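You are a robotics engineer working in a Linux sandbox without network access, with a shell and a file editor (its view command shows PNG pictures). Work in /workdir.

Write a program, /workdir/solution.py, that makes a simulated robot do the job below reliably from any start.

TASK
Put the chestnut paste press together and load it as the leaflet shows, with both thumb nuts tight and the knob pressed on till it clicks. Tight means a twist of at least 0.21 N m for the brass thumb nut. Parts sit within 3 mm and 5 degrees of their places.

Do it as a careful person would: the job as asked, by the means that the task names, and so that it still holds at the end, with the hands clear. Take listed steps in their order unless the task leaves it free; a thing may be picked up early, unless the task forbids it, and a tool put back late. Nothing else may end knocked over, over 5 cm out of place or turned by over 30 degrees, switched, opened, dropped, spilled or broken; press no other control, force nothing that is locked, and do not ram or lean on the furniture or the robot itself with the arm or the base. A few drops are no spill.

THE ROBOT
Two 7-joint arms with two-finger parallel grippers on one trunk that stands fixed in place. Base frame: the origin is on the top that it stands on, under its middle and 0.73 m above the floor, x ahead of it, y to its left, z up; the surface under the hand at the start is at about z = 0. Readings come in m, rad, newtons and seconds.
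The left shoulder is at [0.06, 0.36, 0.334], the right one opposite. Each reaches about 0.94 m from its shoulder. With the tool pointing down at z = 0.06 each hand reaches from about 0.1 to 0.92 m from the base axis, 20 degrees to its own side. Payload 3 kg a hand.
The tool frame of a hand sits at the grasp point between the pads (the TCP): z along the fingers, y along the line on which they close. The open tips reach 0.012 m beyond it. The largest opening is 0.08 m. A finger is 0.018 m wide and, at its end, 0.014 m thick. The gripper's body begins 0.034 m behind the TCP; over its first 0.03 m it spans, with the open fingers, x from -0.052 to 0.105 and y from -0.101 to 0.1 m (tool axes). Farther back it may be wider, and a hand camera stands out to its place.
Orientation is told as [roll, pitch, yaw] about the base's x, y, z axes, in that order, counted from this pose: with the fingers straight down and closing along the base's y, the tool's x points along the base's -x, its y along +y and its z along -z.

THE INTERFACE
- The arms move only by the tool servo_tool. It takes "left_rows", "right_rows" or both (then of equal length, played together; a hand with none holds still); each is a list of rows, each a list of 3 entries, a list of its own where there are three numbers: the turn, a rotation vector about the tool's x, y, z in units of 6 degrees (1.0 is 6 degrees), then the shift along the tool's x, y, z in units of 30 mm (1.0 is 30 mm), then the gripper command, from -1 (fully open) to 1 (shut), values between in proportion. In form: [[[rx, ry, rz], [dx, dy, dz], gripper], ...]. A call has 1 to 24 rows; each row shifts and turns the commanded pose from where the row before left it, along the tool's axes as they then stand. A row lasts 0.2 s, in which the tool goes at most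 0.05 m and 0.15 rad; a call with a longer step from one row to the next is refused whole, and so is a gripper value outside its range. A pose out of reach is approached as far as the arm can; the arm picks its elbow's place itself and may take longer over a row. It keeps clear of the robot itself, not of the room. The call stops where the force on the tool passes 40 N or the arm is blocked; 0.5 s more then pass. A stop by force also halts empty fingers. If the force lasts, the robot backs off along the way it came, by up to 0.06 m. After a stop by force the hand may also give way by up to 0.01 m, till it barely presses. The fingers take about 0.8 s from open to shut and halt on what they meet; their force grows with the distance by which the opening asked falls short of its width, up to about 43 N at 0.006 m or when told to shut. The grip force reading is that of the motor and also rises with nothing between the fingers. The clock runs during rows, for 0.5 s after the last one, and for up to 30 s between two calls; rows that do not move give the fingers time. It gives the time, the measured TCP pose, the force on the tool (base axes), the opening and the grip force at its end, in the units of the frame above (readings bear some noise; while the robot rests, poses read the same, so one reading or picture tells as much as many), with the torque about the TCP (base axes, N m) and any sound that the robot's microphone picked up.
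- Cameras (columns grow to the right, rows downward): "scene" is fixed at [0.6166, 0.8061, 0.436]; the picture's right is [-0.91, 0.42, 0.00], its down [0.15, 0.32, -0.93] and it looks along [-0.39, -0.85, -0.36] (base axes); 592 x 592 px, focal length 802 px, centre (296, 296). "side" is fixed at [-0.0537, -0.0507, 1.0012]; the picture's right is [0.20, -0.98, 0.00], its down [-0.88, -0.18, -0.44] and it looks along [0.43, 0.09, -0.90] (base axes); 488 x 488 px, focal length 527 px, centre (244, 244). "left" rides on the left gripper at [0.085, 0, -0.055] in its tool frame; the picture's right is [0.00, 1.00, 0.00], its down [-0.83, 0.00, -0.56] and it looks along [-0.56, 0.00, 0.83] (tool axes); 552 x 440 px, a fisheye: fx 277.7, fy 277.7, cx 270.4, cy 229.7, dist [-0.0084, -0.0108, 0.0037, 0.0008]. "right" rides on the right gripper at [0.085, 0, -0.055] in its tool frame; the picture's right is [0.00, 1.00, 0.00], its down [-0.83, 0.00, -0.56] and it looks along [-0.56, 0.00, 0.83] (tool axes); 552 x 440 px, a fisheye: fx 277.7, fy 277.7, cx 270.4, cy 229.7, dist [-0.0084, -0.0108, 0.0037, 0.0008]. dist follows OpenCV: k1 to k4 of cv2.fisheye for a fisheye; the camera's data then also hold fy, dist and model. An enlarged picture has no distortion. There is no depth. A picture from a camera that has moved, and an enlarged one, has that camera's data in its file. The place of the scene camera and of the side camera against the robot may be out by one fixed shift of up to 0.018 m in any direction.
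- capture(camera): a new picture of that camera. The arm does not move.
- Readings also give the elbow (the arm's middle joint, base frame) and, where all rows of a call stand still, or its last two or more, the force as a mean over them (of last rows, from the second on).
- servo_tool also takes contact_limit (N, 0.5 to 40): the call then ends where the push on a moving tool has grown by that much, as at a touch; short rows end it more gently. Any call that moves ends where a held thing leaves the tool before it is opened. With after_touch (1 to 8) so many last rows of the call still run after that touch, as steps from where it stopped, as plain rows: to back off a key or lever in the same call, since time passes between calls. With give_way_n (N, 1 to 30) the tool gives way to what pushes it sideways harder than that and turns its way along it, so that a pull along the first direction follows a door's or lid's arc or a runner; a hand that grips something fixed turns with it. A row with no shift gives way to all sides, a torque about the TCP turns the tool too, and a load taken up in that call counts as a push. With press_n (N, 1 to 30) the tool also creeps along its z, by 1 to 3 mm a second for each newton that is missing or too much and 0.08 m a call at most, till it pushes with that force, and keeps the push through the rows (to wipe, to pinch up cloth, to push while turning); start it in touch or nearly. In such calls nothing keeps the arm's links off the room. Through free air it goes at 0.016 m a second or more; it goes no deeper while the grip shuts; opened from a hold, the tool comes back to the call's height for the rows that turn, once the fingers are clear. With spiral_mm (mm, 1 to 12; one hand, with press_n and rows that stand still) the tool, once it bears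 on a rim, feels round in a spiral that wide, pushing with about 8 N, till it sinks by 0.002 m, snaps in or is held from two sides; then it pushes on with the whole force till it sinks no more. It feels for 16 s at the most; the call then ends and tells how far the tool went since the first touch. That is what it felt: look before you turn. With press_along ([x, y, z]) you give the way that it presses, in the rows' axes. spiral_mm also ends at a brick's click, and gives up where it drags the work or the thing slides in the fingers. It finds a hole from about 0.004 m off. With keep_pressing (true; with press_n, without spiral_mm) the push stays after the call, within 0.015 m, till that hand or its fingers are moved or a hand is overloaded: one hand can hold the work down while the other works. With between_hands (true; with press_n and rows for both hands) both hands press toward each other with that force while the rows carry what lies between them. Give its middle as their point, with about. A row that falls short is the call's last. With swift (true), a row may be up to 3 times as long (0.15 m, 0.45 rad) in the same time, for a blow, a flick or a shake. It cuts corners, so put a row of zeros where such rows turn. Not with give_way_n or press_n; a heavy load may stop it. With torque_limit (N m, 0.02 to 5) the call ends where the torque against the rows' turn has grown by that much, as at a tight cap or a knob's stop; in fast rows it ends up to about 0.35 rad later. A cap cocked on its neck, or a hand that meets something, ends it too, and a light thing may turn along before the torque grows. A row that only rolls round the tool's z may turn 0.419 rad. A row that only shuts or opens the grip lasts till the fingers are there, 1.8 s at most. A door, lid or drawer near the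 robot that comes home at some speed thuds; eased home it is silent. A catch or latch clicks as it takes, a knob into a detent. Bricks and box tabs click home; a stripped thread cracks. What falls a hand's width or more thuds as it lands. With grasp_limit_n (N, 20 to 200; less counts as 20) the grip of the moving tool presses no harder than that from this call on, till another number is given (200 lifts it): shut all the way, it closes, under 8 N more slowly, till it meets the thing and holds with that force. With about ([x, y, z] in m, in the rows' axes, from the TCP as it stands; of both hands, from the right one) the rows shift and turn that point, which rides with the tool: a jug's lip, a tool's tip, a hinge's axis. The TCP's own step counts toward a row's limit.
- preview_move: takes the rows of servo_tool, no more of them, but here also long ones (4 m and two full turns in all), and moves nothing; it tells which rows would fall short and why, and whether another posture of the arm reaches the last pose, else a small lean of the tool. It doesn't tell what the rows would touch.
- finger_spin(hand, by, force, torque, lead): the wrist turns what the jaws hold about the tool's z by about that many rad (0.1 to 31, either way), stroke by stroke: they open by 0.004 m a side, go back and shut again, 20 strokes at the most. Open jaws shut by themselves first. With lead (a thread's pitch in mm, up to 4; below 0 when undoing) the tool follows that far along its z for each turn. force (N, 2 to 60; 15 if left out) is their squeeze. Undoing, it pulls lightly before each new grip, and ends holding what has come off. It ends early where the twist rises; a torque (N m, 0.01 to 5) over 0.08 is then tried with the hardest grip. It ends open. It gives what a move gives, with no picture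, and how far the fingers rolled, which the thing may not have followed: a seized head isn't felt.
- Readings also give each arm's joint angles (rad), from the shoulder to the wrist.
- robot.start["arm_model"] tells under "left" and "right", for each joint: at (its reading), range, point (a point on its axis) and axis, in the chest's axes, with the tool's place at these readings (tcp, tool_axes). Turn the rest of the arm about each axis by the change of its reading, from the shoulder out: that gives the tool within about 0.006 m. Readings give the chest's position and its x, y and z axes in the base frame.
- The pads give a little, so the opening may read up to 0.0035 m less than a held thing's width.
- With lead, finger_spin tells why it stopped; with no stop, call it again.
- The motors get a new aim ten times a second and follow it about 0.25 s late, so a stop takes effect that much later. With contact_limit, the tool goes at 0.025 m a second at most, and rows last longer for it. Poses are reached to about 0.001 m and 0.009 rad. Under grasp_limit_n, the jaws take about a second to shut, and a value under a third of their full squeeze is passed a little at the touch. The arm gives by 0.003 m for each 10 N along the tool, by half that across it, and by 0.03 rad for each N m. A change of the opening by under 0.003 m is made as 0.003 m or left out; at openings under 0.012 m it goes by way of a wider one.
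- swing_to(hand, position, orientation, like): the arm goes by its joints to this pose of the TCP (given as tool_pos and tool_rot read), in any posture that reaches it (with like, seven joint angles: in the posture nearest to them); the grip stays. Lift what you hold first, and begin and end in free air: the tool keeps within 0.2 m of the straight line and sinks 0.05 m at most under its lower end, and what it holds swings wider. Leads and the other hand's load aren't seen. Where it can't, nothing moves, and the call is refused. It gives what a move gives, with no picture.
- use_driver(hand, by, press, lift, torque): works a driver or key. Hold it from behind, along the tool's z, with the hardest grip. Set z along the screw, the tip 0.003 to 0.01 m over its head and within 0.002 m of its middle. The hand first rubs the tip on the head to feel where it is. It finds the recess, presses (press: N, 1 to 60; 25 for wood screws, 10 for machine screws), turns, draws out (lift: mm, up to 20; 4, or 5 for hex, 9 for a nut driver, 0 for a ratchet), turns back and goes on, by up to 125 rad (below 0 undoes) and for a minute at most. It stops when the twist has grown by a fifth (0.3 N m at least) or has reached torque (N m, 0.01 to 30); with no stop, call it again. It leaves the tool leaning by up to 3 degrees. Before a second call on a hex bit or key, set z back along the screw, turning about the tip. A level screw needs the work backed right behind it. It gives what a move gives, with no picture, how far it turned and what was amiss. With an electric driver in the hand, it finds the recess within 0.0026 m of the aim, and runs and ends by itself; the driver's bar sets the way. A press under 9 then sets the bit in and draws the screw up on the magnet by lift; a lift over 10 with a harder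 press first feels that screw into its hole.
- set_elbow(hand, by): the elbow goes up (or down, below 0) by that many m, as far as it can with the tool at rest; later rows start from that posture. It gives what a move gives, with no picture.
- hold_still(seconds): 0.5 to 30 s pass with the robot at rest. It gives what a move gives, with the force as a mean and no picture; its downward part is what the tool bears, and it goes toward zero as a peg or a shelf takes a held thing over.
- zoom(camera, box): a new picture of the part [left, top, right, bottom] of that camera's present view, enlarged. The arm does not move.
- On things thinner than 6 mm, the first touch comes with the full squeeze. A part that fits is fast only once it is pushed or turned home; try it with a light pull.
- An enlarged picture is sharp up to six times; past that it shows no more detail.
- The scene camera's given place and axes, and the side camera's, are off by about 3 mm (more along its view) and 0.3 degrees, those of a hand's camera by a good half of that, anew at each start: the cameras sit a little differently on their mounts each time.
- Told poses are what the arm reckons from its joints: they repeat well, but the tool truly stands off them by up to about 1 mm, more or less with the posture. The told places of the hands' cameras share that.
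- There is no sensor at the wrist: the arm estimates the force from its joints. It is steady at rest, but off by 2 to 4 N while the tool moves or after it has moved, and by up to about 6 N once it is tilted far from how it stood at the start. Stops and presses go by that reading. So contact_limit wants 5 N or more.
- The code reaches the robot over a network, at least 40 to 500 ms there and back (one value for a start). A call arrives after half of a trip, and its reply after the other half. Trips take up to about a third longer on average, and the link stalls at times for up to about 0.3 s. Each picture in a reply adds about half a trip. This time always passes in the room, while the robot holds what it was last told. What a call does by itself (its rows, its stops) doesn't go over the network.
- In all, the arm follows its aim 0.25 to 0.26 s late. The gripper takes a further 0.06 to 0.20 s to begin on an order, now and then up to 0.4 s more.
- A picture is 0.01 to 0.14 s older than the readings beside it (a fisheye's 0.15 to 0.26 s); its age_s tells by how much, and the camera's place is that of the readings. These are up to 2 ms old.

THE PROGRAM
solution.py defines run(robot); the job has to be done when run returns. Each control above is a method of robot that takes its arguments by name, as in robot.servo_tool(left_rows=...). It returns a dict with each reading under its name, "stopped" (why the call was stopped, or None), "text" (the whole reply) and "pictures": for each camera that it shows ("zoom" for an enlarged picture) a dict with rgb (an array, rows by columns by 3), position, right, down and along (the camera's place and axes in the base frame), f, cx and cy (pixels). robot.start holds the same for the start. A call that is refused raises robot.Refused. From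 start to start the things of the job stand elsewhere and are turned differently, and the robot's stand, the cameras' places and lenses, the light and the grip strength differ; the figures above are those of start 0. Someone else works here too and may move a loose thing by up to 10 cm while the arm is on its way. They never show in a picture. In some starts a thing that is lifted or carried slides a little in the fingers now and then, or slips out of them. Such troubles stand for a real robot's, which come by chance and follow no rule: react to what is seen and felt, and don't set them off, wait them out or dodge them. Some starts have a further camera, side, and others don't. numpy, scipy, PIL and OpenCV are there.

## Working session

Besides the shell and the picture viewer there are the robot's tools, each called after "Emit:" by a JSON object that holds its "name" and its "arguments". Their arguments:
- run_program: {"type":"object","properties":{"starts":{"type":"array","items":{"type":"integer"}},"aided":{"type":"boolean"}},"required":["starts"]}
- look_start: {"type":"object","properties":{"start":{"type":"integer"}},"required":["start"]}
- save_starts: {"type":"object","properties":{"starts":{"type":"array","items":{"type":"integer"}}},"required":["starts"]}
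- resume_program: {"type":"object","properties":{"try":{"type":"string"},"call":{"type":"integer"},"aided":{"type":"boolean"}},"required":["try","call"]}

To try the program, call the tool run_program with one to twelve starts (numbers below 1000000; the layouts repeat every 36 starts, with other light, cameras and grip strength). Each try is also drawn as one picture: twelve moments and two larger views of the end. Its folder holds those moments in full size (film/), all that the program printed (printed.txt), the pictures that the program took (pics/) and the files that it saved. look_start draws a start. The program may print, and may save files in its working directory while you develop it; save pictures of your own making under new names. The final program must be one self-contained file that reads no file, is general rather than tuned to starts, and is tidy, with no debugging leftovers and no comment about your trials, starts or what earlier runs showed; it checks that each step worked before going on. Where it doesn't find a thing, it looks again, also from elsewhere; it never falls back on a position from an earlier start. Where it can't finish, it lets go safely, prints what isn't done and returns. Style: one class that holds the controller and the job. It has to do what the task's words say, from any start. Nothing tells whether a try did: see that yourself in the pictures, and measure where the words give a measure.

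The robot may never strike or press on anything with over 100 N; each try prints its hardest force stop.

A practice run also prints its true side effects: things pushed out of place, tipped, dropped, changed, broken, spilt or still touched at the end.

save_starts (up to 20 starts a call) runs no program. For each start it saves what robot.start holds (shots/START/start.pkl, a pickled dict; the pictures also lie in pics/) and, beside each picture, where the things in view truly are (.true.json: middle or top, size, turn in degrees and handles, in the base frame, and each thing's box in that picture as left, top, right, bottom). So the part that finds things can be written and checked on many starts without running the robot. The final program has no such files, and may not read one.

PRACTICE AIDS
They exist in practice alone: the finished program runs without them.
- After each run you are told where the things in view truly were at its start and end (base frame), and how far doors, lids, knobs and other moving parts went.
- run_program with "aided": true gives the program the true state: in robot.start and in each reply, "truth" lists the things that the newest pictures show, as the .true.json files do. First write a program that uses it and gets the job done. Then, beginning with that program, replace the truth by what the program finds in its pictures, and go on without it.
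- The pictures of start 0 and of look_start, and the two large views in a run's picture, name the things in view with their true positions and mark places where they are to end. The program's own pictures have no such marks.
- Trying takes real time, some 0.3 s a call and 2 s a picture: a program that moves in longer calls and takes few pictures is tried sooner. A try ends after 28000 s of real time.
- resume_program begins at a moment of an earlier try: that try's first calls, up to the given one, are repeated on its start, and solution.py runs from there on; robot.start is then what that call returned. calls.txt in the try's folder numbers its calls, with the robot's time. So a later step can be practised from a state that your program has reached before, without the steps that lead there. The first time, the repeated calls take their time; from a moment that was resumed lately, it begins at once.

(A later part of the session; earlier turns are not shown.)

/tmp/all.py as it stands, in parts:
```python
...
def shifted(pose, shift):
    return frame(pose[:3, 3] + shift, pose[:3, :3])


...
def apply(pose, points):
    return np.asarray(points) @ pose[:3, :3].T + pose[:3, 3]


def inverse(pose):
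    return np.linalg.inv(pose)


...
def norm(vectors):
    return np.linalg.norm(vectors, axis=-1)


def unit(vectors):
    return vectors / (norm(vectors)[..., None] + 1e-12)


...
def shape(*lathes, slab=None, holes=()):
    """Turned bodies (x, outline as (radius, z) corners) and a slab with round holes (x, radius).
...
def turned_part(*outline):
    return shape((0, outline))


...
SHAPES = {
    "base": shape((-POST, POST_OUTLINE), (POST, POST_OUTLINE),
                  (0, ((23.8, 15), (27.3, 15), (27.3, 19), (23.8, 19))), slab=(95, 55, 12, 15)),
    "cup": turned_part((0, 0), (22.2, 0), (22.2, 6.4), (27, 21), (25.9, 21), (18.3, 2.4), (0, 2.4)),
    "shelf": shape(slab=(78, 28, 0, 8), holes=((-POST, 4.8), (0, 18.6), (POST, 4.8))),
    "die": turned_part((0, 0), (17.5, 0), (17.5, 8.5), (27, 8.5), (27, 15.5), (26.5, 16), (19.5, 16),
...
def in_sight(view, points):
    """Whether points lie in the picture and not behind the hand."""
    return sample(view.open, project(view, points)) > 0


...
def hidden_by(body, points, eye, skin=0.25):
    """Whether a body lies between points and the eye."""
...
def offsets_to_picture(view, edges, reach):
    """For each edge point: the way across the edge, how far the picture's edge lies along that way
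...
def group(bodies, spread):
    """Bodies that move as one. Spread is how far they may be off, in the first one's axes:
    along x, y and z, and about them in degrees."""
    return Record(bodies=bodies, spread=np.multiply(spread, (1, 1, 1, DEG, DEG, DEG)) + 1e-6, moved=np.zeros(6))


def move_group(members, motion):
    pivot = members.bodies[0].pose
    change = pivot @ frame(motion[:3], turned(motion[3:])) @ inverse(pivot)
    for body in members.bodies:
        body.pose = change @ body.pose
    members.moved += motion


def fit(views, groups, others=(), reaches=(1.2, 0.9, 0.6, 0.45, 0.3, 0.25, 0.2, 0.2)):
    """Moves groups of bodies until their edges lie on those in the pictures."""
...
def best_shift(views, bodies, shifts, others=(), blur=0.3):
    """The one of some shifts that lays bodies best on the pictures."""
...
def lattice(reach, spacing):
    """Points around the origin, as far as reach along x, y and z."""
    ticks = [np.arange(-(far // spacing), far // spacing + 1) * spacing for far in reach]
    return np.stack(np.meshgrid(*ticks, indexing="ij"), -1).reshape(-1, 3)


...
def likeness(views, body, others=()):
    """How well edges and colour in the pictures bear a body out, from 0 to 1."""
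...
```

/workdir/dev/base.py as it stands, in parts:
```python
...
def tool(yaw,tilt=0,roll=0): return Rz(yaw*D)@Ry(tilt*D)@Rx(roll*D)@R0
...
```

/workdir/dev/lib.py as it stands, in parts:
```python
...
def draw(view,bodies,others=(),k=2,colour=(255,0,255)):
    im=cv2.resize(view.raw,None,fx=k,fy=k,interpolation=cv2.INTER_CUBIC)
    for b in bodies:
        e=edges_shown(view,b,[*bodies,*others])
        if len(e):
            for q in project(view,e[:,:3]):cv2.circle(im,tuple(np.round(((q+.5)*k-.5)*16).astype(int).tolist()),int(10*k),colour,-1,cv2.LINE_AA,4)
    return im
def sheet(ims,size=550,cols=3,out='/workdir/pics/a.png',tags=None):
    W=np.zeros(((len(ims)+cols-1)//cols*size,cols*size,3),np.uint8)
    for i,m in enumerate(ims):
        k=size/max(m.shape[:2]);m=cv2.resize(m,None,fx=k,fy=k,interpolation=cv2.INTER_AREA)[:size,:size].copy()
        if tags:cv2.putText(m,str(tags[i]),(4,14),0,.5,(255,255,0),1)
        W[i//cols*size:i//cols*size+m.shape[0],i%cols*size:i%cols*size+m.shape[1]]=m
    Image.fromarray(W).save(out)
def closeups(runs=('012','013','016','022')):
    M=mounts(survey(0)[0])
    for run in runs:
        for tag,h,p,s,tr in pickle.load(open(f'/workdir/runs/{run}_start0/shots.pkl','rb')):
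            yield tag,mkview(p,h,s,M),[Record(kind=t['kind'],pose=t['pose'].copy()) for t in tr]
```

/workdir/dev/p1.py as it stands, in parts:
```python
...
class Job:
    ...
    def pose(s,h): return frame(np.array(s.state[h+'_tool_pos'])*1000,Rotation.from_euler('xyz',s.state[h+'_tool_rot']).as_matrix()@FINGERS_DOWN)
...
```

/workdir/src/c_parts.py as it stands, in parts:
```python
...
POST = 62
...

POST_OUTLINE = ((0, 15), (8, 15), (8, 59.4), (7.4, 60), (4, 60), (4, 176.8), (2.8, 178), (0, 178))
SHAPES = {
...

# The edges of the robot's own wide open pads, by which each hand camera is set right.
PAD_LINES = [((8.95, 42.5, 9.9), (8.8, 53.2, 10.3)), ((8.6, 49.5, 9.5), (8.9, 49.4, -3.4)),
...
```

View /workdir/pics/a.png

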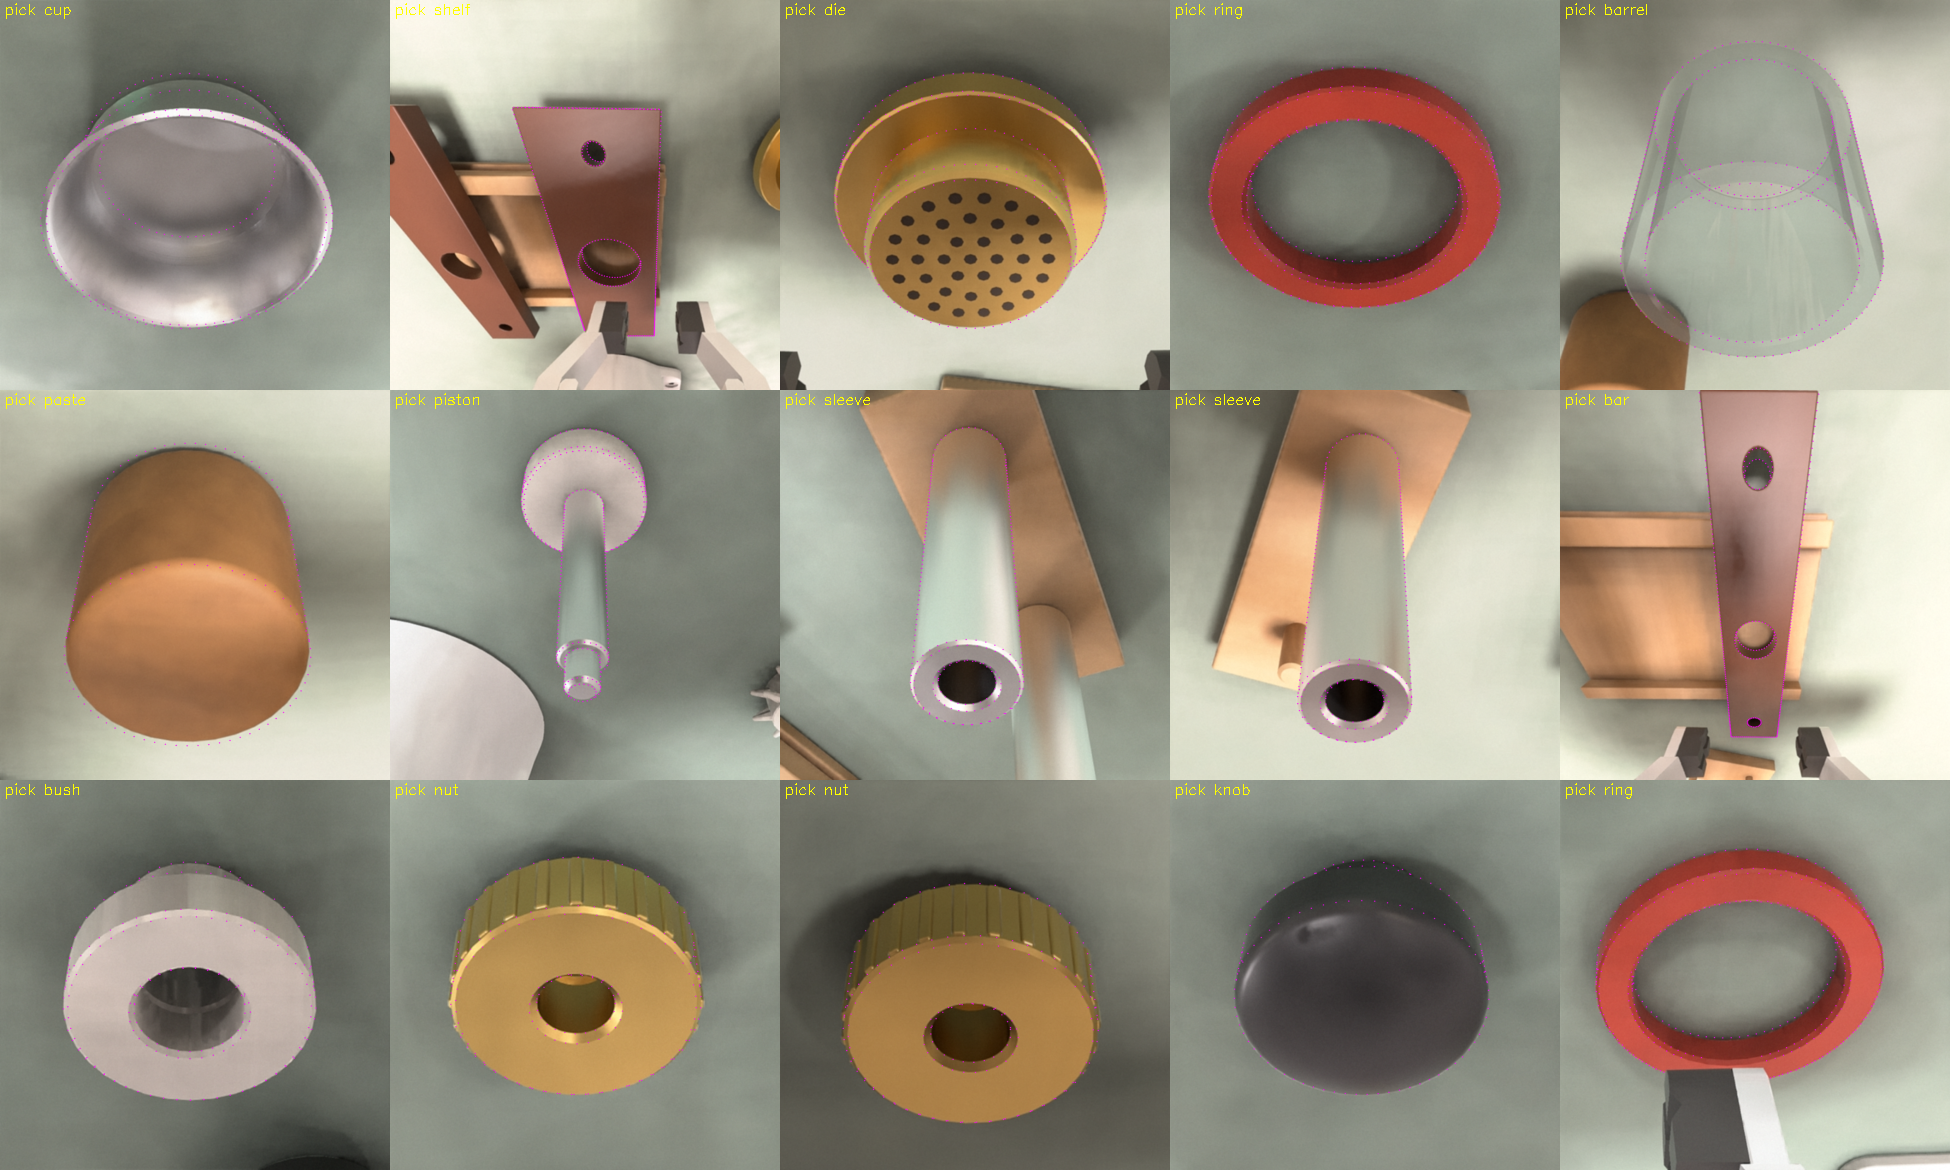

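```bash
cd /workdir && cat > dev/dims.py <<'E'
"""refit the dimensions of one kind from close-ups: python3 dims.py kind"""
from lib import *
import lib
def P(**k):return k
def T(*o):return turned_part(*o)
def post(p):return ((0,p.h),(p.sr,p.h),(p.sr,p.sz-p.sc),(p.sr-p.sc,p.sz),(p.pr,p.sz),(p.pr,178-p.pc),(p.pr-p.pc,178),(0,178))
MODELS=dict(
 base=(P(h=18,sr=8,sz=62,sc=.6,pr=4,pc=1.2,ri=23.8,ro=27.3,rz=22,a=95,b=55),lambda p:shape((-62,post(p)),(62,post(p)),(0,((p.ri,p.h),(p.ro,p.h),(p.ro,p.rz),(p.ri,p.rz))),slab=(p.a,p.b,12,p.h))),
 cup=(P(r0=21,z0=1,r1=22.2,z1=6.4,R=27,ri=25.9,rb=18.3,zb=2.4),lambda p:T((0,0),(p.r0,0),(p.r1,p.z1),(p.R,21),(p.ri,21),(p.rb,p.zb),(0,p.zb))),
 shelf=(P(a=78,b=28,r=4.8,R=18.6),lambda p:shape(slab=(p.a,p.b,0,8),holes=((-62,p.r),(0,p.R),(62,p.r)))),
 bar=(P(a=78,b=17,r=4.8,R=10.6),lambda p:shape(slab=(p.a,p.b,0,10),holes=((-62,p.r),(0,p.R),(62,p.r)))),
 die=(P(r0=17.5,z0=8,R=27,z1=15.5,c=.5,rb=19.5,zb=27.3,rt=18.2),lambda p:T((0,0),(p.r0,0),(p.r0,p.z0),(p.R,p.z0),(p.R,p.z1),(p.R-p.c,16),(p.rb,16),(p.rb,p.zb),(p.rt,30),(0,30))),
 ring=(P(ri=20.1,R=27,c=.6,d=.8),lambda p:T((p.ri+p.d,0),(p.R-p.c,0),(p.R,p.c),(p.R,7-p.c),(p.R-p.c,7),(p.ri+p.d,7),(p.ri,7-p.d),(p.ri,p.d))),
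 barrel=(P(ri=20.1,R=24.6),lambda p:T((p.ri,0),(p.R,0),(p.R,50),(p.ri,50))),
 paste=(P(R=18.4,c=1.2,d=1.2),lambda p:T((0,0),(p.R-p.d,0),(p.R,p.d),(p.R,35-p.c),(p.R-p.c,35),(0,35))),
 piston=(P(R=19.3,z0=.8,r0=18.5,z1=11.2,r1=18.5,z2=12,r=6,z3=75.5,rt=4,z4=84,r4=3),lambda p:T((0,0),(p.r0,0),(p.R,p.z0),(p.R,p.z1),(p.r1,p.z2),(p.r,p.z2),(p.r,p.z3),(p.rt,p.z3),(p.rt,p.z4),(p.r4,85),(0,85))),
 sleeve=(P(R=9,c=.6,ri=4.6,d=.8),lambda p:T((p.ri,0),(p.R-p.c,0),(p.R,p.c),(p.R,82-p.c),(p.R-p.c,82),(p.ri+p.d,82),(p.ri,82-p.d))),
 bush=(P(ri=6.6,r=9.8,z=10,R=15,c=.6,d=.6),lambda p:T((p.ri,0),(p.r,0),(p.r,p.z),(p.R,p.z),(p.R,18-p.c),(p.R-p.c,18),(p.ri+p.d,18),(p.ri,18-p.d))),
 nut=(P(ri=4.4,r=7.9,z=4.3,R=14,c=.6,d=.8),lambda p:T((p.ri,0),(p.r,0),(p.r,p.z),(p.R,p.z),(p.R,14-p.c),(p.R-p.c,14),(p.ri+p.d,14),(p.ri,14-p.d))),
 knob=(P(r=12.7,z0=12,r1=18,R=19,z1=13,z2=19,r3=17,z3=22),lambda p:T((0,0),(p.r,0),(p.r,p.z0),(p.r1,p.z0),(p.R,p.z1),(p.R,p.z2),(p.r3,p.z3),(0,25))))
def raw_edges(form,eye,counts=None):
    """edges with a fixed sampling, for derivatives"""
    out=[];a=np.arange(60)*2*np.pi/60;t=np.linspace(.04,.96,20)[:,None]
    def line(A,B):A,B=np.array(A,float),np.array(B,float);out.append(np.c_[A+t*(B-A),np.tile(unit(B-A),(20,1))])
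    rims=[(x,r,z) for x,o in form.lathes for r,z in o if r]+[(x,r,z) for x,r in form.holes for z in(0,form.slab[3])]
    for x,r,z in rims:out.append(np.c_[x+r*np.cos(a),r*np.sin(a),0*a+z,-np.sin(a),np.cos(a),0*a])
    if form.slab:
        A,B,c,top=form.slab
        for z in(0,top):
            for s in(-1,1):
                for k in(-1,1):line((0,s*B,z),(k*(A-c),s*B,z))
                line((s*A,c-B,z),(s*A,B-c,z))
    return out,line
def all_edges(form,eye,sides):
    out,line=raw_edges(form,eye);k=0;keep=[]
    for x,o in form.lathes:
        b,d=np.arctan2(eye[1],eye[0]-x),np.hypot(eye[1],eye[0]-x)
        for (r0,z0),(r1,z1) in zip(o,o[1:]+o[:1]):
            ok=sides[k] if sides else bool(abs(z1-z0)>3 and r0 and r1);keep.append(ok);k+=1
            if ok:
                lv=r0+(r1-r0)*(eye[2]-z0)/(z1-z0)
                for an in b+np.array([1,-1])*np.arccos(np.clip(lv/d,-1,1)):line((x+r0*np.cos(an),r0*np.sin(an),z0),(x+r1*np.cos(an),r1*np.sin(an),z1))
    return np.vstack(out),keep
def refit(kind,data,show=6):
    par,build=MODELS[kind];keys=list(par);X=np.array([par[k] for k in keys],float);X0=X.copy();mk=lambda X:build(Record(**dict(zip(keys,X))));SHAPES[kind]=mk(X);slab=SHAPES[kind].slab
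    items=[]
    for v,b,B,sp in data:
        b.pose=shifted(b.pose,best_shift([v],[b],lattice((3,3,2),.5),B));g=group([b],sp);fit([v],[g],B)
        if likeness([v],b,B)>.25:items.append((v,b,B,g))
    for reach in(.6,.5,.4,.3,.25,.2,.2,.2):
        n=len(keys);A=[];y=[];N=n+6*len(items);forms=[mk(X+np.eye(n)[k]*.01) for k in range(n)]
        for i,(v,b,B,g) in enumerate(items):
            eye=apply(inverse(b.pose),v.eye[:3,3]);e,sides=all_edges(SHAPES[kind],eye,None);W=np.c_[apply(b.pose,e[:,:3]),e[:,3:]@b.pose[:3,:3].T]
            ok=in_sight(v,W[:,:3])
            for o in B:ok&=~hidden_by(o,W[:,:3],v.eye[:3,3])
            ac,off,tr=offsets_to_picture(v,W[ok],reach);w=np.sqrt(tr)/.5;way=ac@b.pose[:3,:3];J=np.zeros((ok.sum(),N))
            for k in range(n):J[:,k]=((all_edges(forms[k],eye,sides)[0]-e)[ok,:3]*way).sum(1)/.01
            J[:,n+6*i:n+6*i+6]=np.c_[way,np.cross(e[ok,:3],way)];A.append(J*w[:,None]);y.append(off*w)
        sp=np.concatenate([np.full(n,1.)]+[g.spread for *_,g in items]);A.append(np.diag(1/sp));y.append(-np.concatenate([X-X0]+[g.moved for *_,g in items])/sp)
        d=np.linalg.lstsq(np.vstack(A)*sp,np.concatenate(y),rcond=None)[0]*sp;X+=d[:n];SHAPES[kind]=mk(X)
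        for (v,b,B,g),m in zip(items,d[n:].reshape(-1,6)):move_group(g,m)
    print(kind,len(items),'of',len(data),dict(zip(keys,X.round(2).tolist())),'like',np.mean([likeness([v],b,B) for v,b,B,g in items]).round(2))
    return items
if __name__=='__main__':
    ims=[];shots=list(closeups())
    for kind in sys.argv[1:]:
        data=[]
        for tag,v,B in shots:
            if tag.split()[-1]==kind and 'ring'not in tag[:5] or (kind=='base' and tag in('over cup','done cup','over shelf','done shelf','over die','over sleeve','over nut')):
                B=[Record(kind=b.kind,pose=b.pose.copy()) for b in B];b=min([b for b in B if b.kind==kind],key=lambda b:norm(b.pose[:3,3]-v.tool[:3,3]))
                t=.3 if tag[:4]=='pick' or kind=='base' else 1.5;data.append((v,b,B,(.8,.8,.8,t,t,1 if SHAPES[kind].slab else 0)))
        items=refit(kind,data)
        for v,b,B,g in items[:4 if kind!='base' else 8]:ims.append(draw(v,[b],B,colour=(0,255,255)))
    sheet(ims,480,4)
E
cd dev; time python3 dims.py base cup
```

```text
base 4 of 9 {'h': 17.89, 'sr': 7.92, 'sz': 62.51, 'sc': 0.42, 'pr': 3.95, 'pc': 1.17, 'ri': 23.76, 'ro': 27.41, 'rz': 22.55, 'a': 94.93, 'b': 54.74} like 0.47
cup 4 of 4 {'r0': 20.84, 'z0': 1.0, 'r1': 22.04, 'z1': 6.1, 'R': 27.22, 'ri': 25.82, 'rb': 18.33, 'zb': 2.4} like 0.49
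real	0m9.568s
user	0m10.142s
sys	0m0.902s
```

View /workdir/pics/a.png

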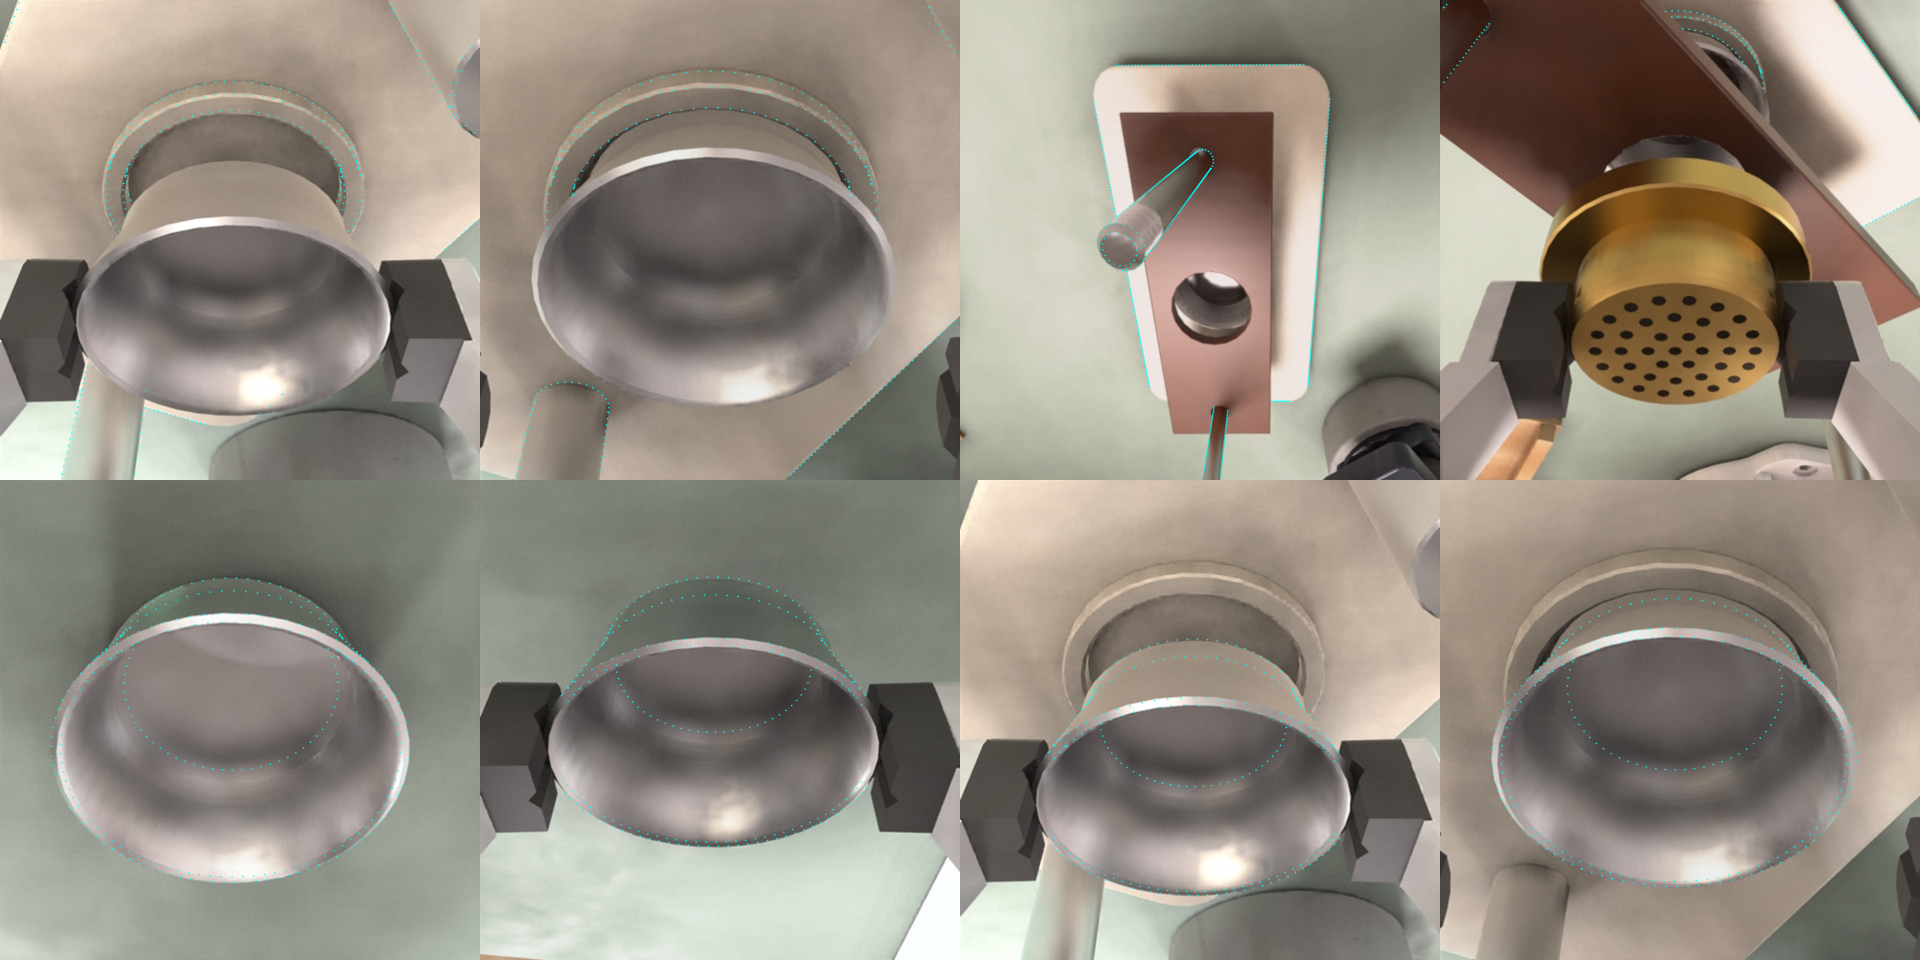

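```bash
cd /workdir/dev && python3 - <<'E'
s=open('dims.py').read()
s=s.replace("cup=(P(r0=21,z0=1,r1=22.2,z1=6.4,R=27,ri=25.9,rb=18.3,zb=2.4),lambda p:T((0,0),(p.r0,0),(p.r1,p.z1),(p.R,21),(p.ri,21),(p.rb,p.zb),(0,p.zb))),","cup=(P(r0=21,R=27,ri=25.8),lambda p:T((0,0),(p.r0,0),(p.R,21),(p.ri,21),(0,3))),")
s=s.replace("rz=22,a=95,b=55)","rz=23,a=95,b=55,c=.6)").replace("(p.ro,p.h),(p.ro,p.rz),(p.ri,p.rz)","(p.ro,p.h),(p.ro,p.rz-p.c),(p.ro-p.c,p.rz),(p.ri,p.rz)").replace("items[:4 if","items[:2 if").replace("sheet(ims,480,4)","sheet(ims,390,5)")
open('dims.py','w').write(s)
E
time python3 dims.py cup die ring barrel paste piston sleeve bush nut knob; cp ../pics/a.png ../pics/b.png; python3 dims.py base shelf bar
```

```text
cup 4 of 4 {'r0': 20.67, 'R': 27.13, 'ri': 25.56} like 0.61
die 4 of 4 {'r0': 17.5, 'z0': 8.63, 'R': 27.2, 'z1': 15.67, 'c': 0.62, 'rb': 19.62, 'zb': 26.58, 'rt': 18.45} like 0.57
ring 7 of 7 {'ri': 20.06, 'R': 26.95, 'c': 0.47, 'd': 0.78} like 0.74
barrel 4 of 4 {'ri': 20.42, 'R': 24.78} like 0.54
paste 4 of 4 {'R': 18.39, 'c': 0.84, 'd': 1.29} like 0.49
piston 4 of 4 {'R': 19.5, 'z0': 0.72, 'r0': 19.19, 'z1': 11.29, 'r1': 18.67, 'z2': 12.4, 'r': 6.07, 'z3': 75.09, 'rt': 4.03, 'z4': 83.97, 'r4': 2.99} like 0.67
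sleeve 8 of 8 {'R': 9.0, 'c': 0.47, 'ri': 4.61, 'd': 0.85} like 0.76
bush 4 of 4 {'ri': 6.61, 'r': 9.63, 'z': 10.41, 'R': 15.04, 'c': 0.52, 'd': 0.65} like 0.73
nut 24 of 24 {'ri': 4.32, 'r': 7.9, 'z': 4.41, 'R': 13.96, 'c': 0.49, 'd': 0.82} like 0.81
knob 15 of 15 {'r': 12.91, 'z0': 12.0, 'r1': 18.0, 'R': 19.05, 'z1': 11.59, 'z2': 19.05, 'r3': 17.75, 'z3': 21.45} like 0.52
base 4 of 9 {'h': 18.05, 'sr': 7.9, 'sz': 61.95, 'sc': 0.24, 'pr': 3.95, 'pc': 1.17, 'ri': 23.79, 'ro': 27.29, 'rz': 23.58, 'a': 94.89, 'b': 54.7, 'c': -0.02} like 0.52
shelf 4 of 4 {'a': 77.89, 'b': 27.97, 'r': 4.96, 'R': 18.62} like 0.78
bar 4 of 4 {'a': 77.88, 'b': 16.86, 'r': 4.75, 'R': 10.55} like 0.8
real	0m26.131s
user	0m31.925s
sys	0m1.415s
```

View /workdir/pics/b.png

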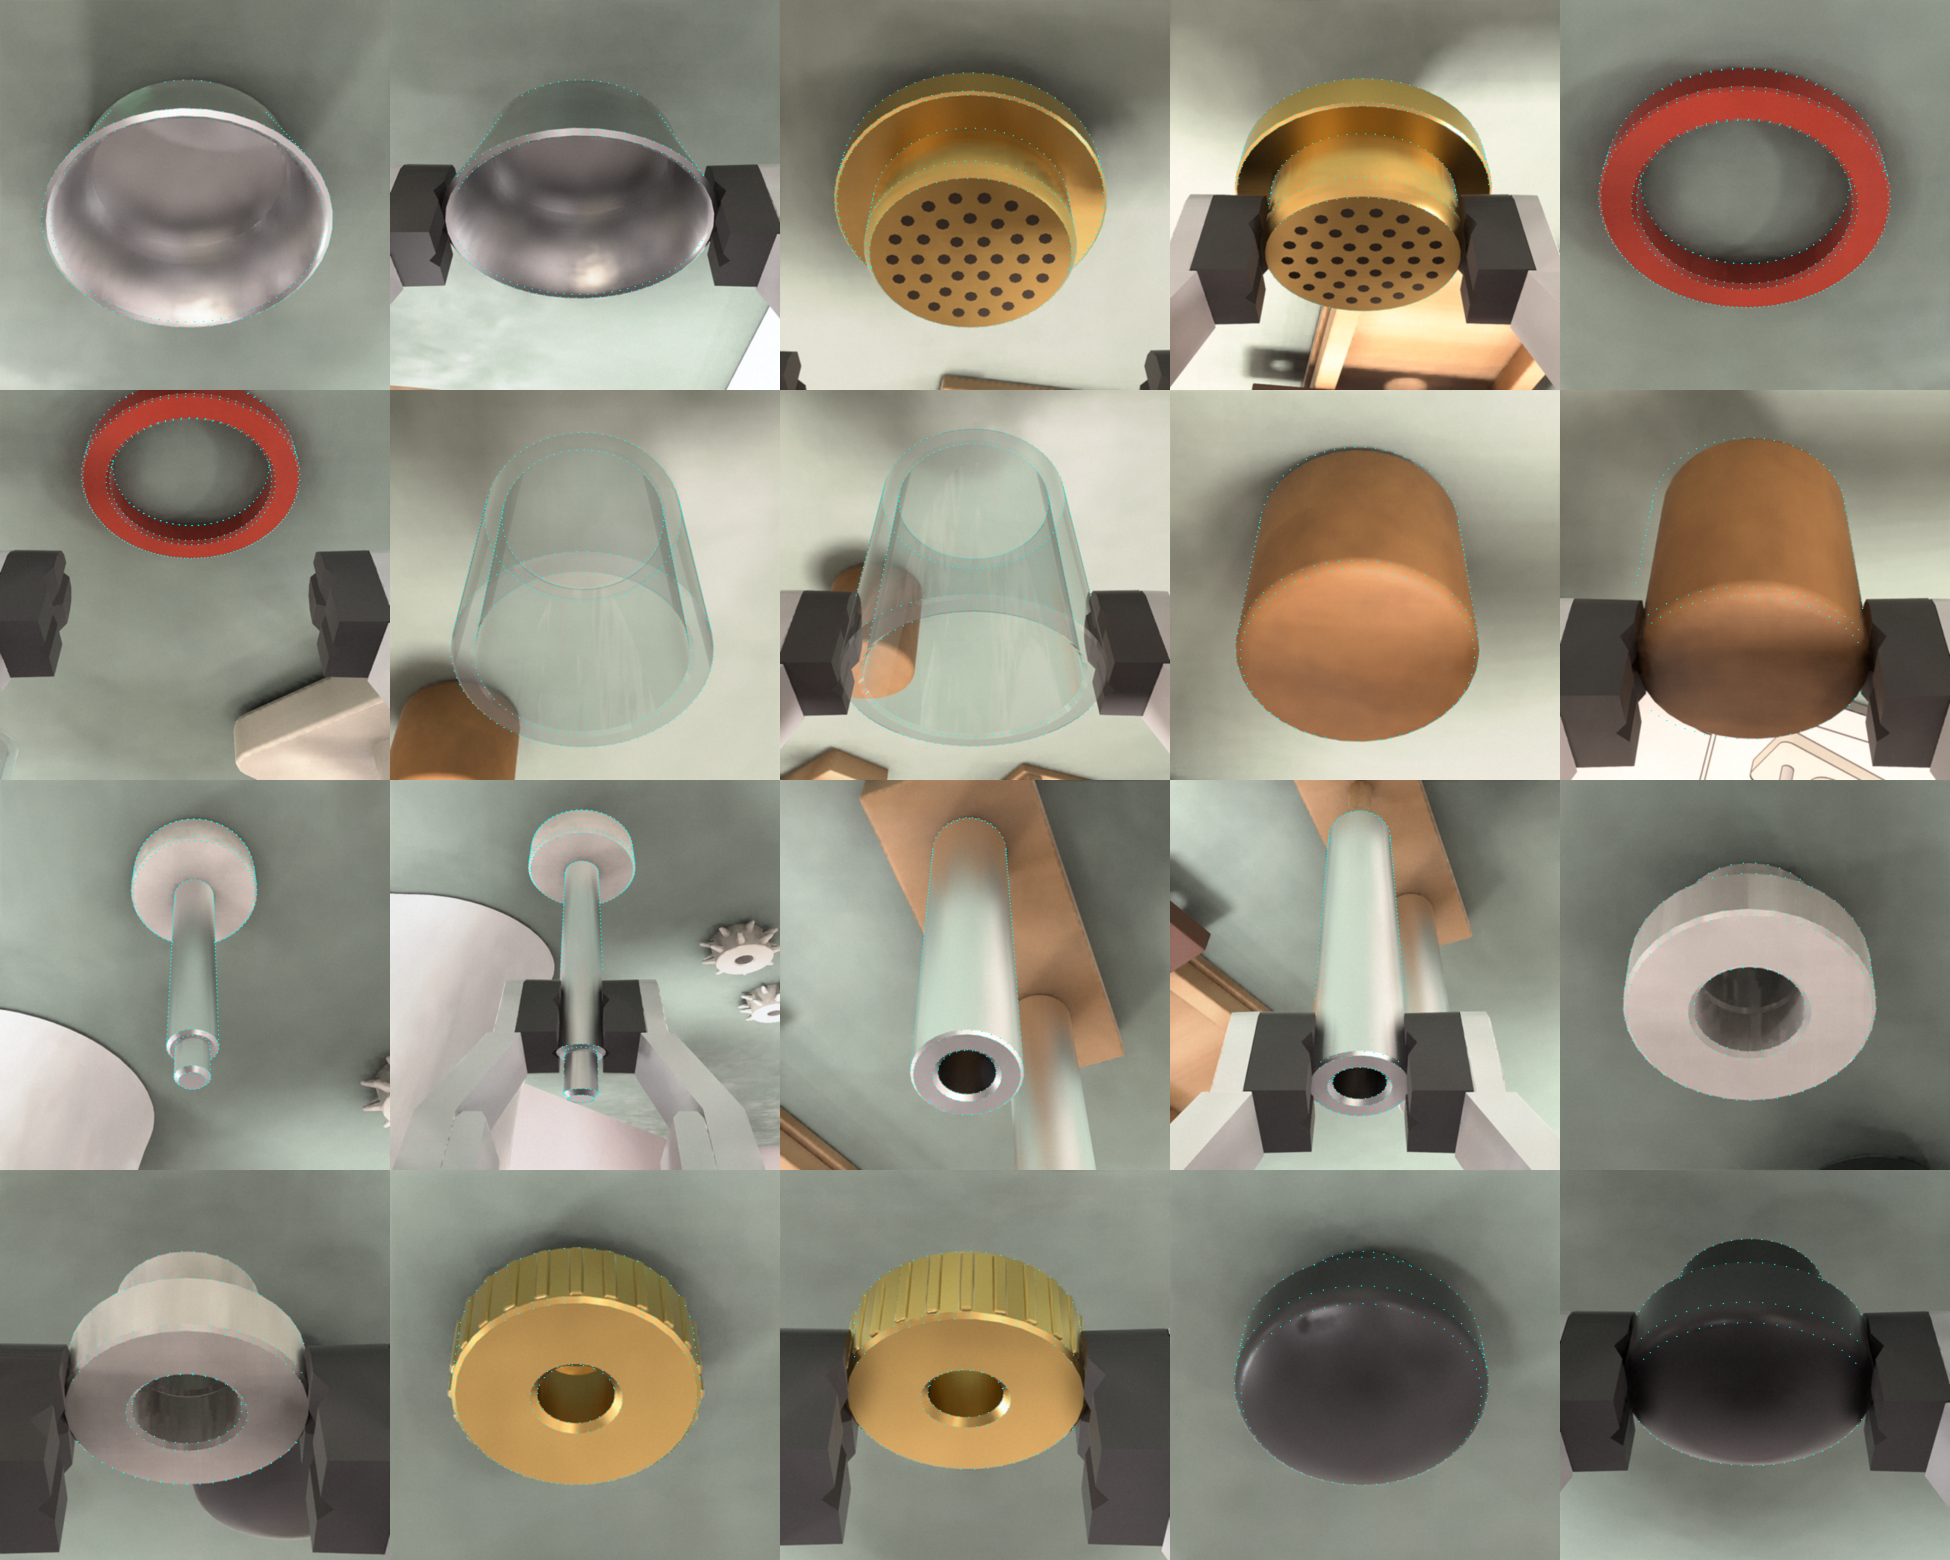

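```bash
cd /workdir && python3 - <<'E'
s=open('src/c_parts.py').read()
i=s.index('POST_OUTLINE =');j=s.index('# The edges of the robot')
s=s[:i]+'''POST_OUTLINE = ((0, 18), (7.9, 18), (7.9, 62), (3.95, 62), (3.95, 176.8), (2.8, 178), (0, 178))
SHAPES = {
    "base": shape((-POST, POST_OUTLINE), (POST, POST_OUTLINE),
                  (0, ((23.8, 18), (27.3, 18), (27.3, 23.5), (23.8, 23.5))), slab=(94.9, 54.8, 12, 18)),
    "cup": turned_part((0, 0), (20.7, 0), (27.1, 21), (25.6, 21), (0, 3)),
    "shelf": shape(slab=(77.9, 27.95, 0, 8), holes=((-POST, 4.9), (0, 18.6), (POST, 4.9))),
    "die": turned_part((0, 0), (17.5, 0), (17.5, 8.5), (27.1, 8.5), (27.1, 15.5), (26.5, 16), (19.6, 16),
                       (19.6, 26.6), (18.4, 30), (0, 30)),
    "ring": turned_part((20.85, 0), (26.5, 0), (26.95, 0.5), (26.95, 6.5), (26.5, 7), (20.85, 7),
                        (20.05, 6.2), (20.05, 0.8)),
    "barrel": turned_part((20.35, 0), (24.7, 0), (24.7, 50), (20.35, 50)),
    "paste": turned_part((0, 0), (17.1, 0), (18.4, 1.3), (18.4, 34), (17.4, 35), (0, 35)),
    "piston": turned_part((0, 0), (19.1, 0), (19.5, 0.7), (19.5, 11.3), (18.7, 12.2), (6.05, 12.2),
                          (6.05, 75.1), (4, 75.1), (4, 84), (3, 85), (0, 85)),
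    "sleeve": turned_part((4.6, 0), (8.5, 0), (9, 0.5), (9, 81.5), (8.5, 82), (5.45, 82), (4.6, 81.15)),
    "bar": shape(slab=(77.9, 16.9, 0, 10), holes=((-POST, 4.8), (0, 10.6), (POST, 4.8))),
    "bush": turned_part((6.6, 0), (9.65, 0), (9.65, 10.3), (15, 10.3), (15, 17.5), (14.5, 18), (7.25, 18),
                        (6.6, 17.35)),
    "nut": turned_part((4.3, 0), (7.9, 0), (7.9, 4.4), (13.95, 4.4), (13.95, 13.5), (13.45, 14), (5.15, 14),
                       (4.3, 13.2)),
    "knob": turned_part((0, 0), (12.9, 0), (12.9, 11.6), (19, 11.6), (19, 19), (17.7, 21.5), (0, 25)),
}

'''+s[j:]
open('src/c_parts.py','w').write(s)
E
ls runs/016_start0 | head; cut -c1-200 runs/016_start0/printed.txt | sed -n 18,75p; cut -c1-200 runs/018_start0/printed.txt | tail -12
```

```text
calls.txt
film
film.png
pics
printed.txt
shots.pkl
solution.py
   truth-held [ 290.4 -388.8   74.4] 0
 810.0 right glide z=206.3 err [0.1 0.1 0.3] rot [-2. -5.  0.] F[-2.8 -1.8 -1.1] w=26.2 g=43.0  
 811.4 right glide z=201.8 err [-0.  -0.6 -0.2] rot [-2. -5.  0.] F[-3.  -1.2 -0.4] w=26.2 g=43.1  
 812.5 right glide z=199.5 err [ 0.4 -0.2 -0. ] rot [-0.  5.  0.] F[-2.8 -1.3 -0.7] w=26.2 g=43.3  
 815.7 right glide z=189.3 err [-0.2  0.1  1.8] rot [0. 0. 0.] F[-2.7 -1.6 -0.6] w=26.2 g=43.0 stopped in row 11 (right hand): the force on the tool changed by as mu 
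{'name': 'brass thumb nut', 'centre': [0.424, -0.343, 0.274], 'size': [0.028, 0.028, 0.014], 'yaw': -161.0, 'tilt': 0, 'foot_top_z': [0.267, 0.282]}
0.333 -3.648 2.077
 818.3 right roll 1.24 q7 1.55 xy [0.1 0.1] lean [-0.009 -0.004] tq [-0.07, -0.07, 0.03] z=189.1 F[-1.2 -0.6  0.8] w=26.2 g=42.8  
 819.6 right grip 38 z=189.0 F[-1.3 -1.   0. ] w=38.2 g=0.1  
  total 1.2 [0.267, 0.282] -161.0
 823.6 right roll -4.18 q7 -2.56 xy [ 0.4 -0.1] lean [0.002 0.011] tq [-0.25, -0.08, 0.09] z=188.9 F[-1.8  0.8 -1.4] w=38.2 g=0.0  
 824.8 right glide z=189.0 err [-0.3  0.3 -0. ] rot [ 3. -4.  6.] F[-1.9  1.9 -1. ] w=38.2 g=0.0  
 826.1 right grip 0 z=188.9 F[-0.4 -0.1 -0.2] w=26.2 g=43.1  
 829.4 right roll 4.15 q7 1.53 xy [ 0.5 -0.3] lean [0.001 0.   ] tq [0.12, -0.33, 0.0] z=188.4 F[ 0.7 -3.7  1. ] w=26.2 g=43.1  
 831.2 right grip 38 z=188.3 F[-2.1 -0.7 -0.1] w=38.2 g=0.1  
  total 5.3 [0.267, 0.282] -161.0
 835.3 right roll -4.15 q7 -2.58 xy [-0.2  0.2] lean [-0.002 -0.003] tq [-0.17, -0.12, 0.01] z=187.8 F[-1.1 -0.4 -0.2] w=38.2 g=0.0  
 836.5 right glide z=187.8 err [-0.3  0.2 -0.2] rot [ 3. -2.  8.] F[-1.1 -0.6 -0.5] w=38.2 g=0.0  
 838.0 right grip 0 z=188.7 F[ 1.6 -2.3  1.5] w=26.2 g=42.6  
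 841.5 right roll 4.15 q7 1.51 xy [ 0.3 -0.1] lean [0. 0.] tq [-0.13, -0.12, -0.04] z=187.8 F[-1.4 -2.2  4.4] w=26.2 g=43.4  
 842.8 right grip 38 z=186.7 F[-1.2 -0.6  0.4] w=38.2 g=0.0  
  total 9.4 [0.267, 0.282] -161.0
 846.7 right roll -4.13 q7 -2.55 xy [-0.2 -0.3] lean [-0.    -0.002] tq [-0.06, -0.16, -0.11] z=187.1 F[-2.4 -1.3  0.2] w=38.2 g=0.1  
 847.8 right glide z=187.0 err [-0.1 -0.3 -0.1] rot [2. 0. 9.] F[-2.8 -1.2  0.2] w=38.2 g=0.0  
 849.4 right grip 0 z=187.4 F[-2.8 -1.   1. ] w=26.6 g=43.3  
 852.8 right roll 4.12 q7 1.50 xy [ 0.2 -0.3] lean [0.002 0.002] tq [-0.11, -0.07, 0.04] z=186.5 F[-2.9 -1.6  3. ] w=26.6 g=43.1  
 854.1 right grip 38 z=185.1 F[-3.1 -0.7 -0.4] w=37.4 g=0.1  
  total 13.4 [0.267, 0.282] -161.0
 858.1 right roll -4.12 q7 -2.56 xy [ 0.1 -0. ] lean [-0.003  0.002] tq [-0.24, -0.19, -0.03] z=185.5 F[-3.2  0.8  1.4] w=37.4 g=0.1  
 859.2 right glide z=186.5 err [ 0.3 -0.3  0.4] rot [-2. -4.  7.] F[-3.1  0.8  1.2] w=37.4 g=0.0  
 860.8 right grip 0 z=186.5 F[-4.   1.2  1.2] w=26.7 g=43.0  
 864.5 right roll 4.13 q7 1.52 xy [-0.2 -0. ] lean [-0.002  0.002] tq [-0.05, -0.26, 0.06] z=185.7 F[-2.3 -1.1  1.7] w=26.7 g=43.0  
 865.8 right grip 38 z=185.0 F[-2.1 -0.5 -1.5] w=37.8 g=0.1  
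  total 17.5 [0.267, 0.282] -161.0
 869.8 right roll -4.14 q7 -2.57 xy [0.2 0.1] lean [0. 0.] tq [-0.19, -0.28, 0.1] z=184.8 F[-3.8  0.   0.1] w=37.8 g=0.2  
 870.9 right glide z=186.0 err [0.3 0.2 0.9] rot [0. 0. 6.] F[-4.  -0.3  0.1] w=37.8 g=0.0  
 872.3 right grip 0 z=185.9 F[-3.7 -0.4  0. ] w=26.9 g=42.9  
 875.6 right roll 4.14 q7 1.51 xy [-0.4  0.1] lean [-0.004  0.   ] tq [-0.14, -0.2, 0.1] z=185.0 F[-2.1 -1.3  3. ] w=26.9 g=43.2  
 877.0 right grip 38 z=183.9 F[-1.  -0.2  0.2] w=37.8 g=0.1  
  total 21.6 [0.267, 0.282] -161.0
 881.0 right roll -4.14 q7 -2.57 xy [-0.4 -0.1] lean [0.002 0.001] tq [-0.1, -0.02, 0.12] z=183.9 F[-2.1 -0.5  2. ] w=37.8 g=0.0  
 882.1 right glide z=183.9 err [-0.3 -0.1 -0.2] rot [-2.  2.  7.] F[-2.  -0.5  2.1] w=37.8 g=0.1  
 883.5 right grip 0 z=184.8 F[-3.9 -3.9  3.2] w=26.9 g=43.3  
 886.8 right roll 4.15 q7 1.53 xy [ 0.4 -0.1] lean [0.003 0.002] tq [-0.09, -0.16, -0.06] z=184.1 F[-2.7 -1.2  2.5] w=26.9 g=42.7  
 888.1 right grip 38 z=182.8 F[-2.1 -0.2 -0.5] w=37.8 g=0.2  
  total 25.7 [0.267, 0.282] -161.0
 892.1 right roll -4.15 q7 -2.57 xy [ 0.5 -0. ] lean [-0.002 -0.002] tq [-0.24, -0.33, -0.06] z=183.0 F[-3.  1.  1.] w=37.8 g=0.0  
 893.2 right glide z=183.0 err [ 0.4 -0.1 -0.2] rot [ 2. -1.  5.] F[-2.8  0.5  0.9] w=37.8 g=0.1  
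 894.7 right grip 0 z=183.9 F[-1.2 -1.   3.3] w=26.9 g=43.0  
 899.3 right roll 4.14 q7 1.52 xy [ 0.2 -0.1] lean [-0.002  0.   ] tq [-0.16, -0.01, 0.02] z=183.2 F[-1.6 -1.2  3.6] w=26.9 g=43.2  
 900.7 right grip 38 z=182.0 F[-1.3 -0.7  1.3] w=37.8 g=0.0  
  total 29.8 [0.267, 0.282] -161.0
 904.8 right roll -4.13 q7 -2.57 xy [-0.7 -0. ] lean [ 0.    -0.002] tq [-0.24, -0.27, -0.02] z=182.0 F[-3.   0.6 -0.2] w=37.8 g=0.0  
 906.0 right glide z=183.0 err [ 0.5 -0.2  0.8] rot [0. 0. 7.] F[-3.   0.4  0. ] w=37.8 g=0.1  
 907.3 right grip 0 z=182.9 F[-4.6  2.  -0.5] w=26.9 g=43.1  
 910.9 right roll 4.14 q7 1.54 xy [-0.1 -0. ] lean [-0.002 -0.007] tq [-0.15, 0.03, 0.02] z=182.0 F[-2.5 -4.4  3.8] w=26.9 g=43.0  
 912.7 right grip 38 z=182.0 F[-0.9 -0.5 -0.7] w=37.8 g=0.0  
  total 33.9 [0.267, 0.282] -161.0
 994.6 left glide z=226.2 err [ 0.  -0.3 -0.3] rot [0. 0. 0.] F[-1.7 -1.5  0. ] w=36.0 g=43.1  
 996.9 left press 12 z=235.7 F[-2.6 -1.4 -0.9] w=36.0 g=43.1  
None None
after [('paste', np.float64(91.2)), ('piston', np.float64(126.2)), ('knob', np.float64(213.8))]
 999.9 left glide z=227.0 err [-0.2 -0.1  0.5] rot [0. 0. 0.] F[-1.8 -0.7 -0.2] w=36.0 g=43.6  
1002.5 left press 14 z=232.3 F[-2.  -1.3 -2.3] w=36.0 g=43.2  
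snap None
after [('paste', np.float64(91.2)), ('piston', np.float64(135.2)), ('knob', np.float64(211.2))]
1004.9 left glide z=227.4 err [ 0.2 -0.2  0.9] rot [0. 0. 0.] F[-0.6 -0.8 -1.2] w=36.0 g=43.5  
1006.2 left grip 50 z=227.4 F[-0.6 -0.7 -0.5] w=49.9 g=0.0  
1007.5 left glide z=257.9 err [0.1 0.5 0.5] rot [0. 0. 0.] F[-2.1 -2.  -0.3] w=49.9 g=0.1  
end [('paste', np.float64(91.2)), ('piston', np.float64(126.2)), ('knob', np.float64(202.8))]
```

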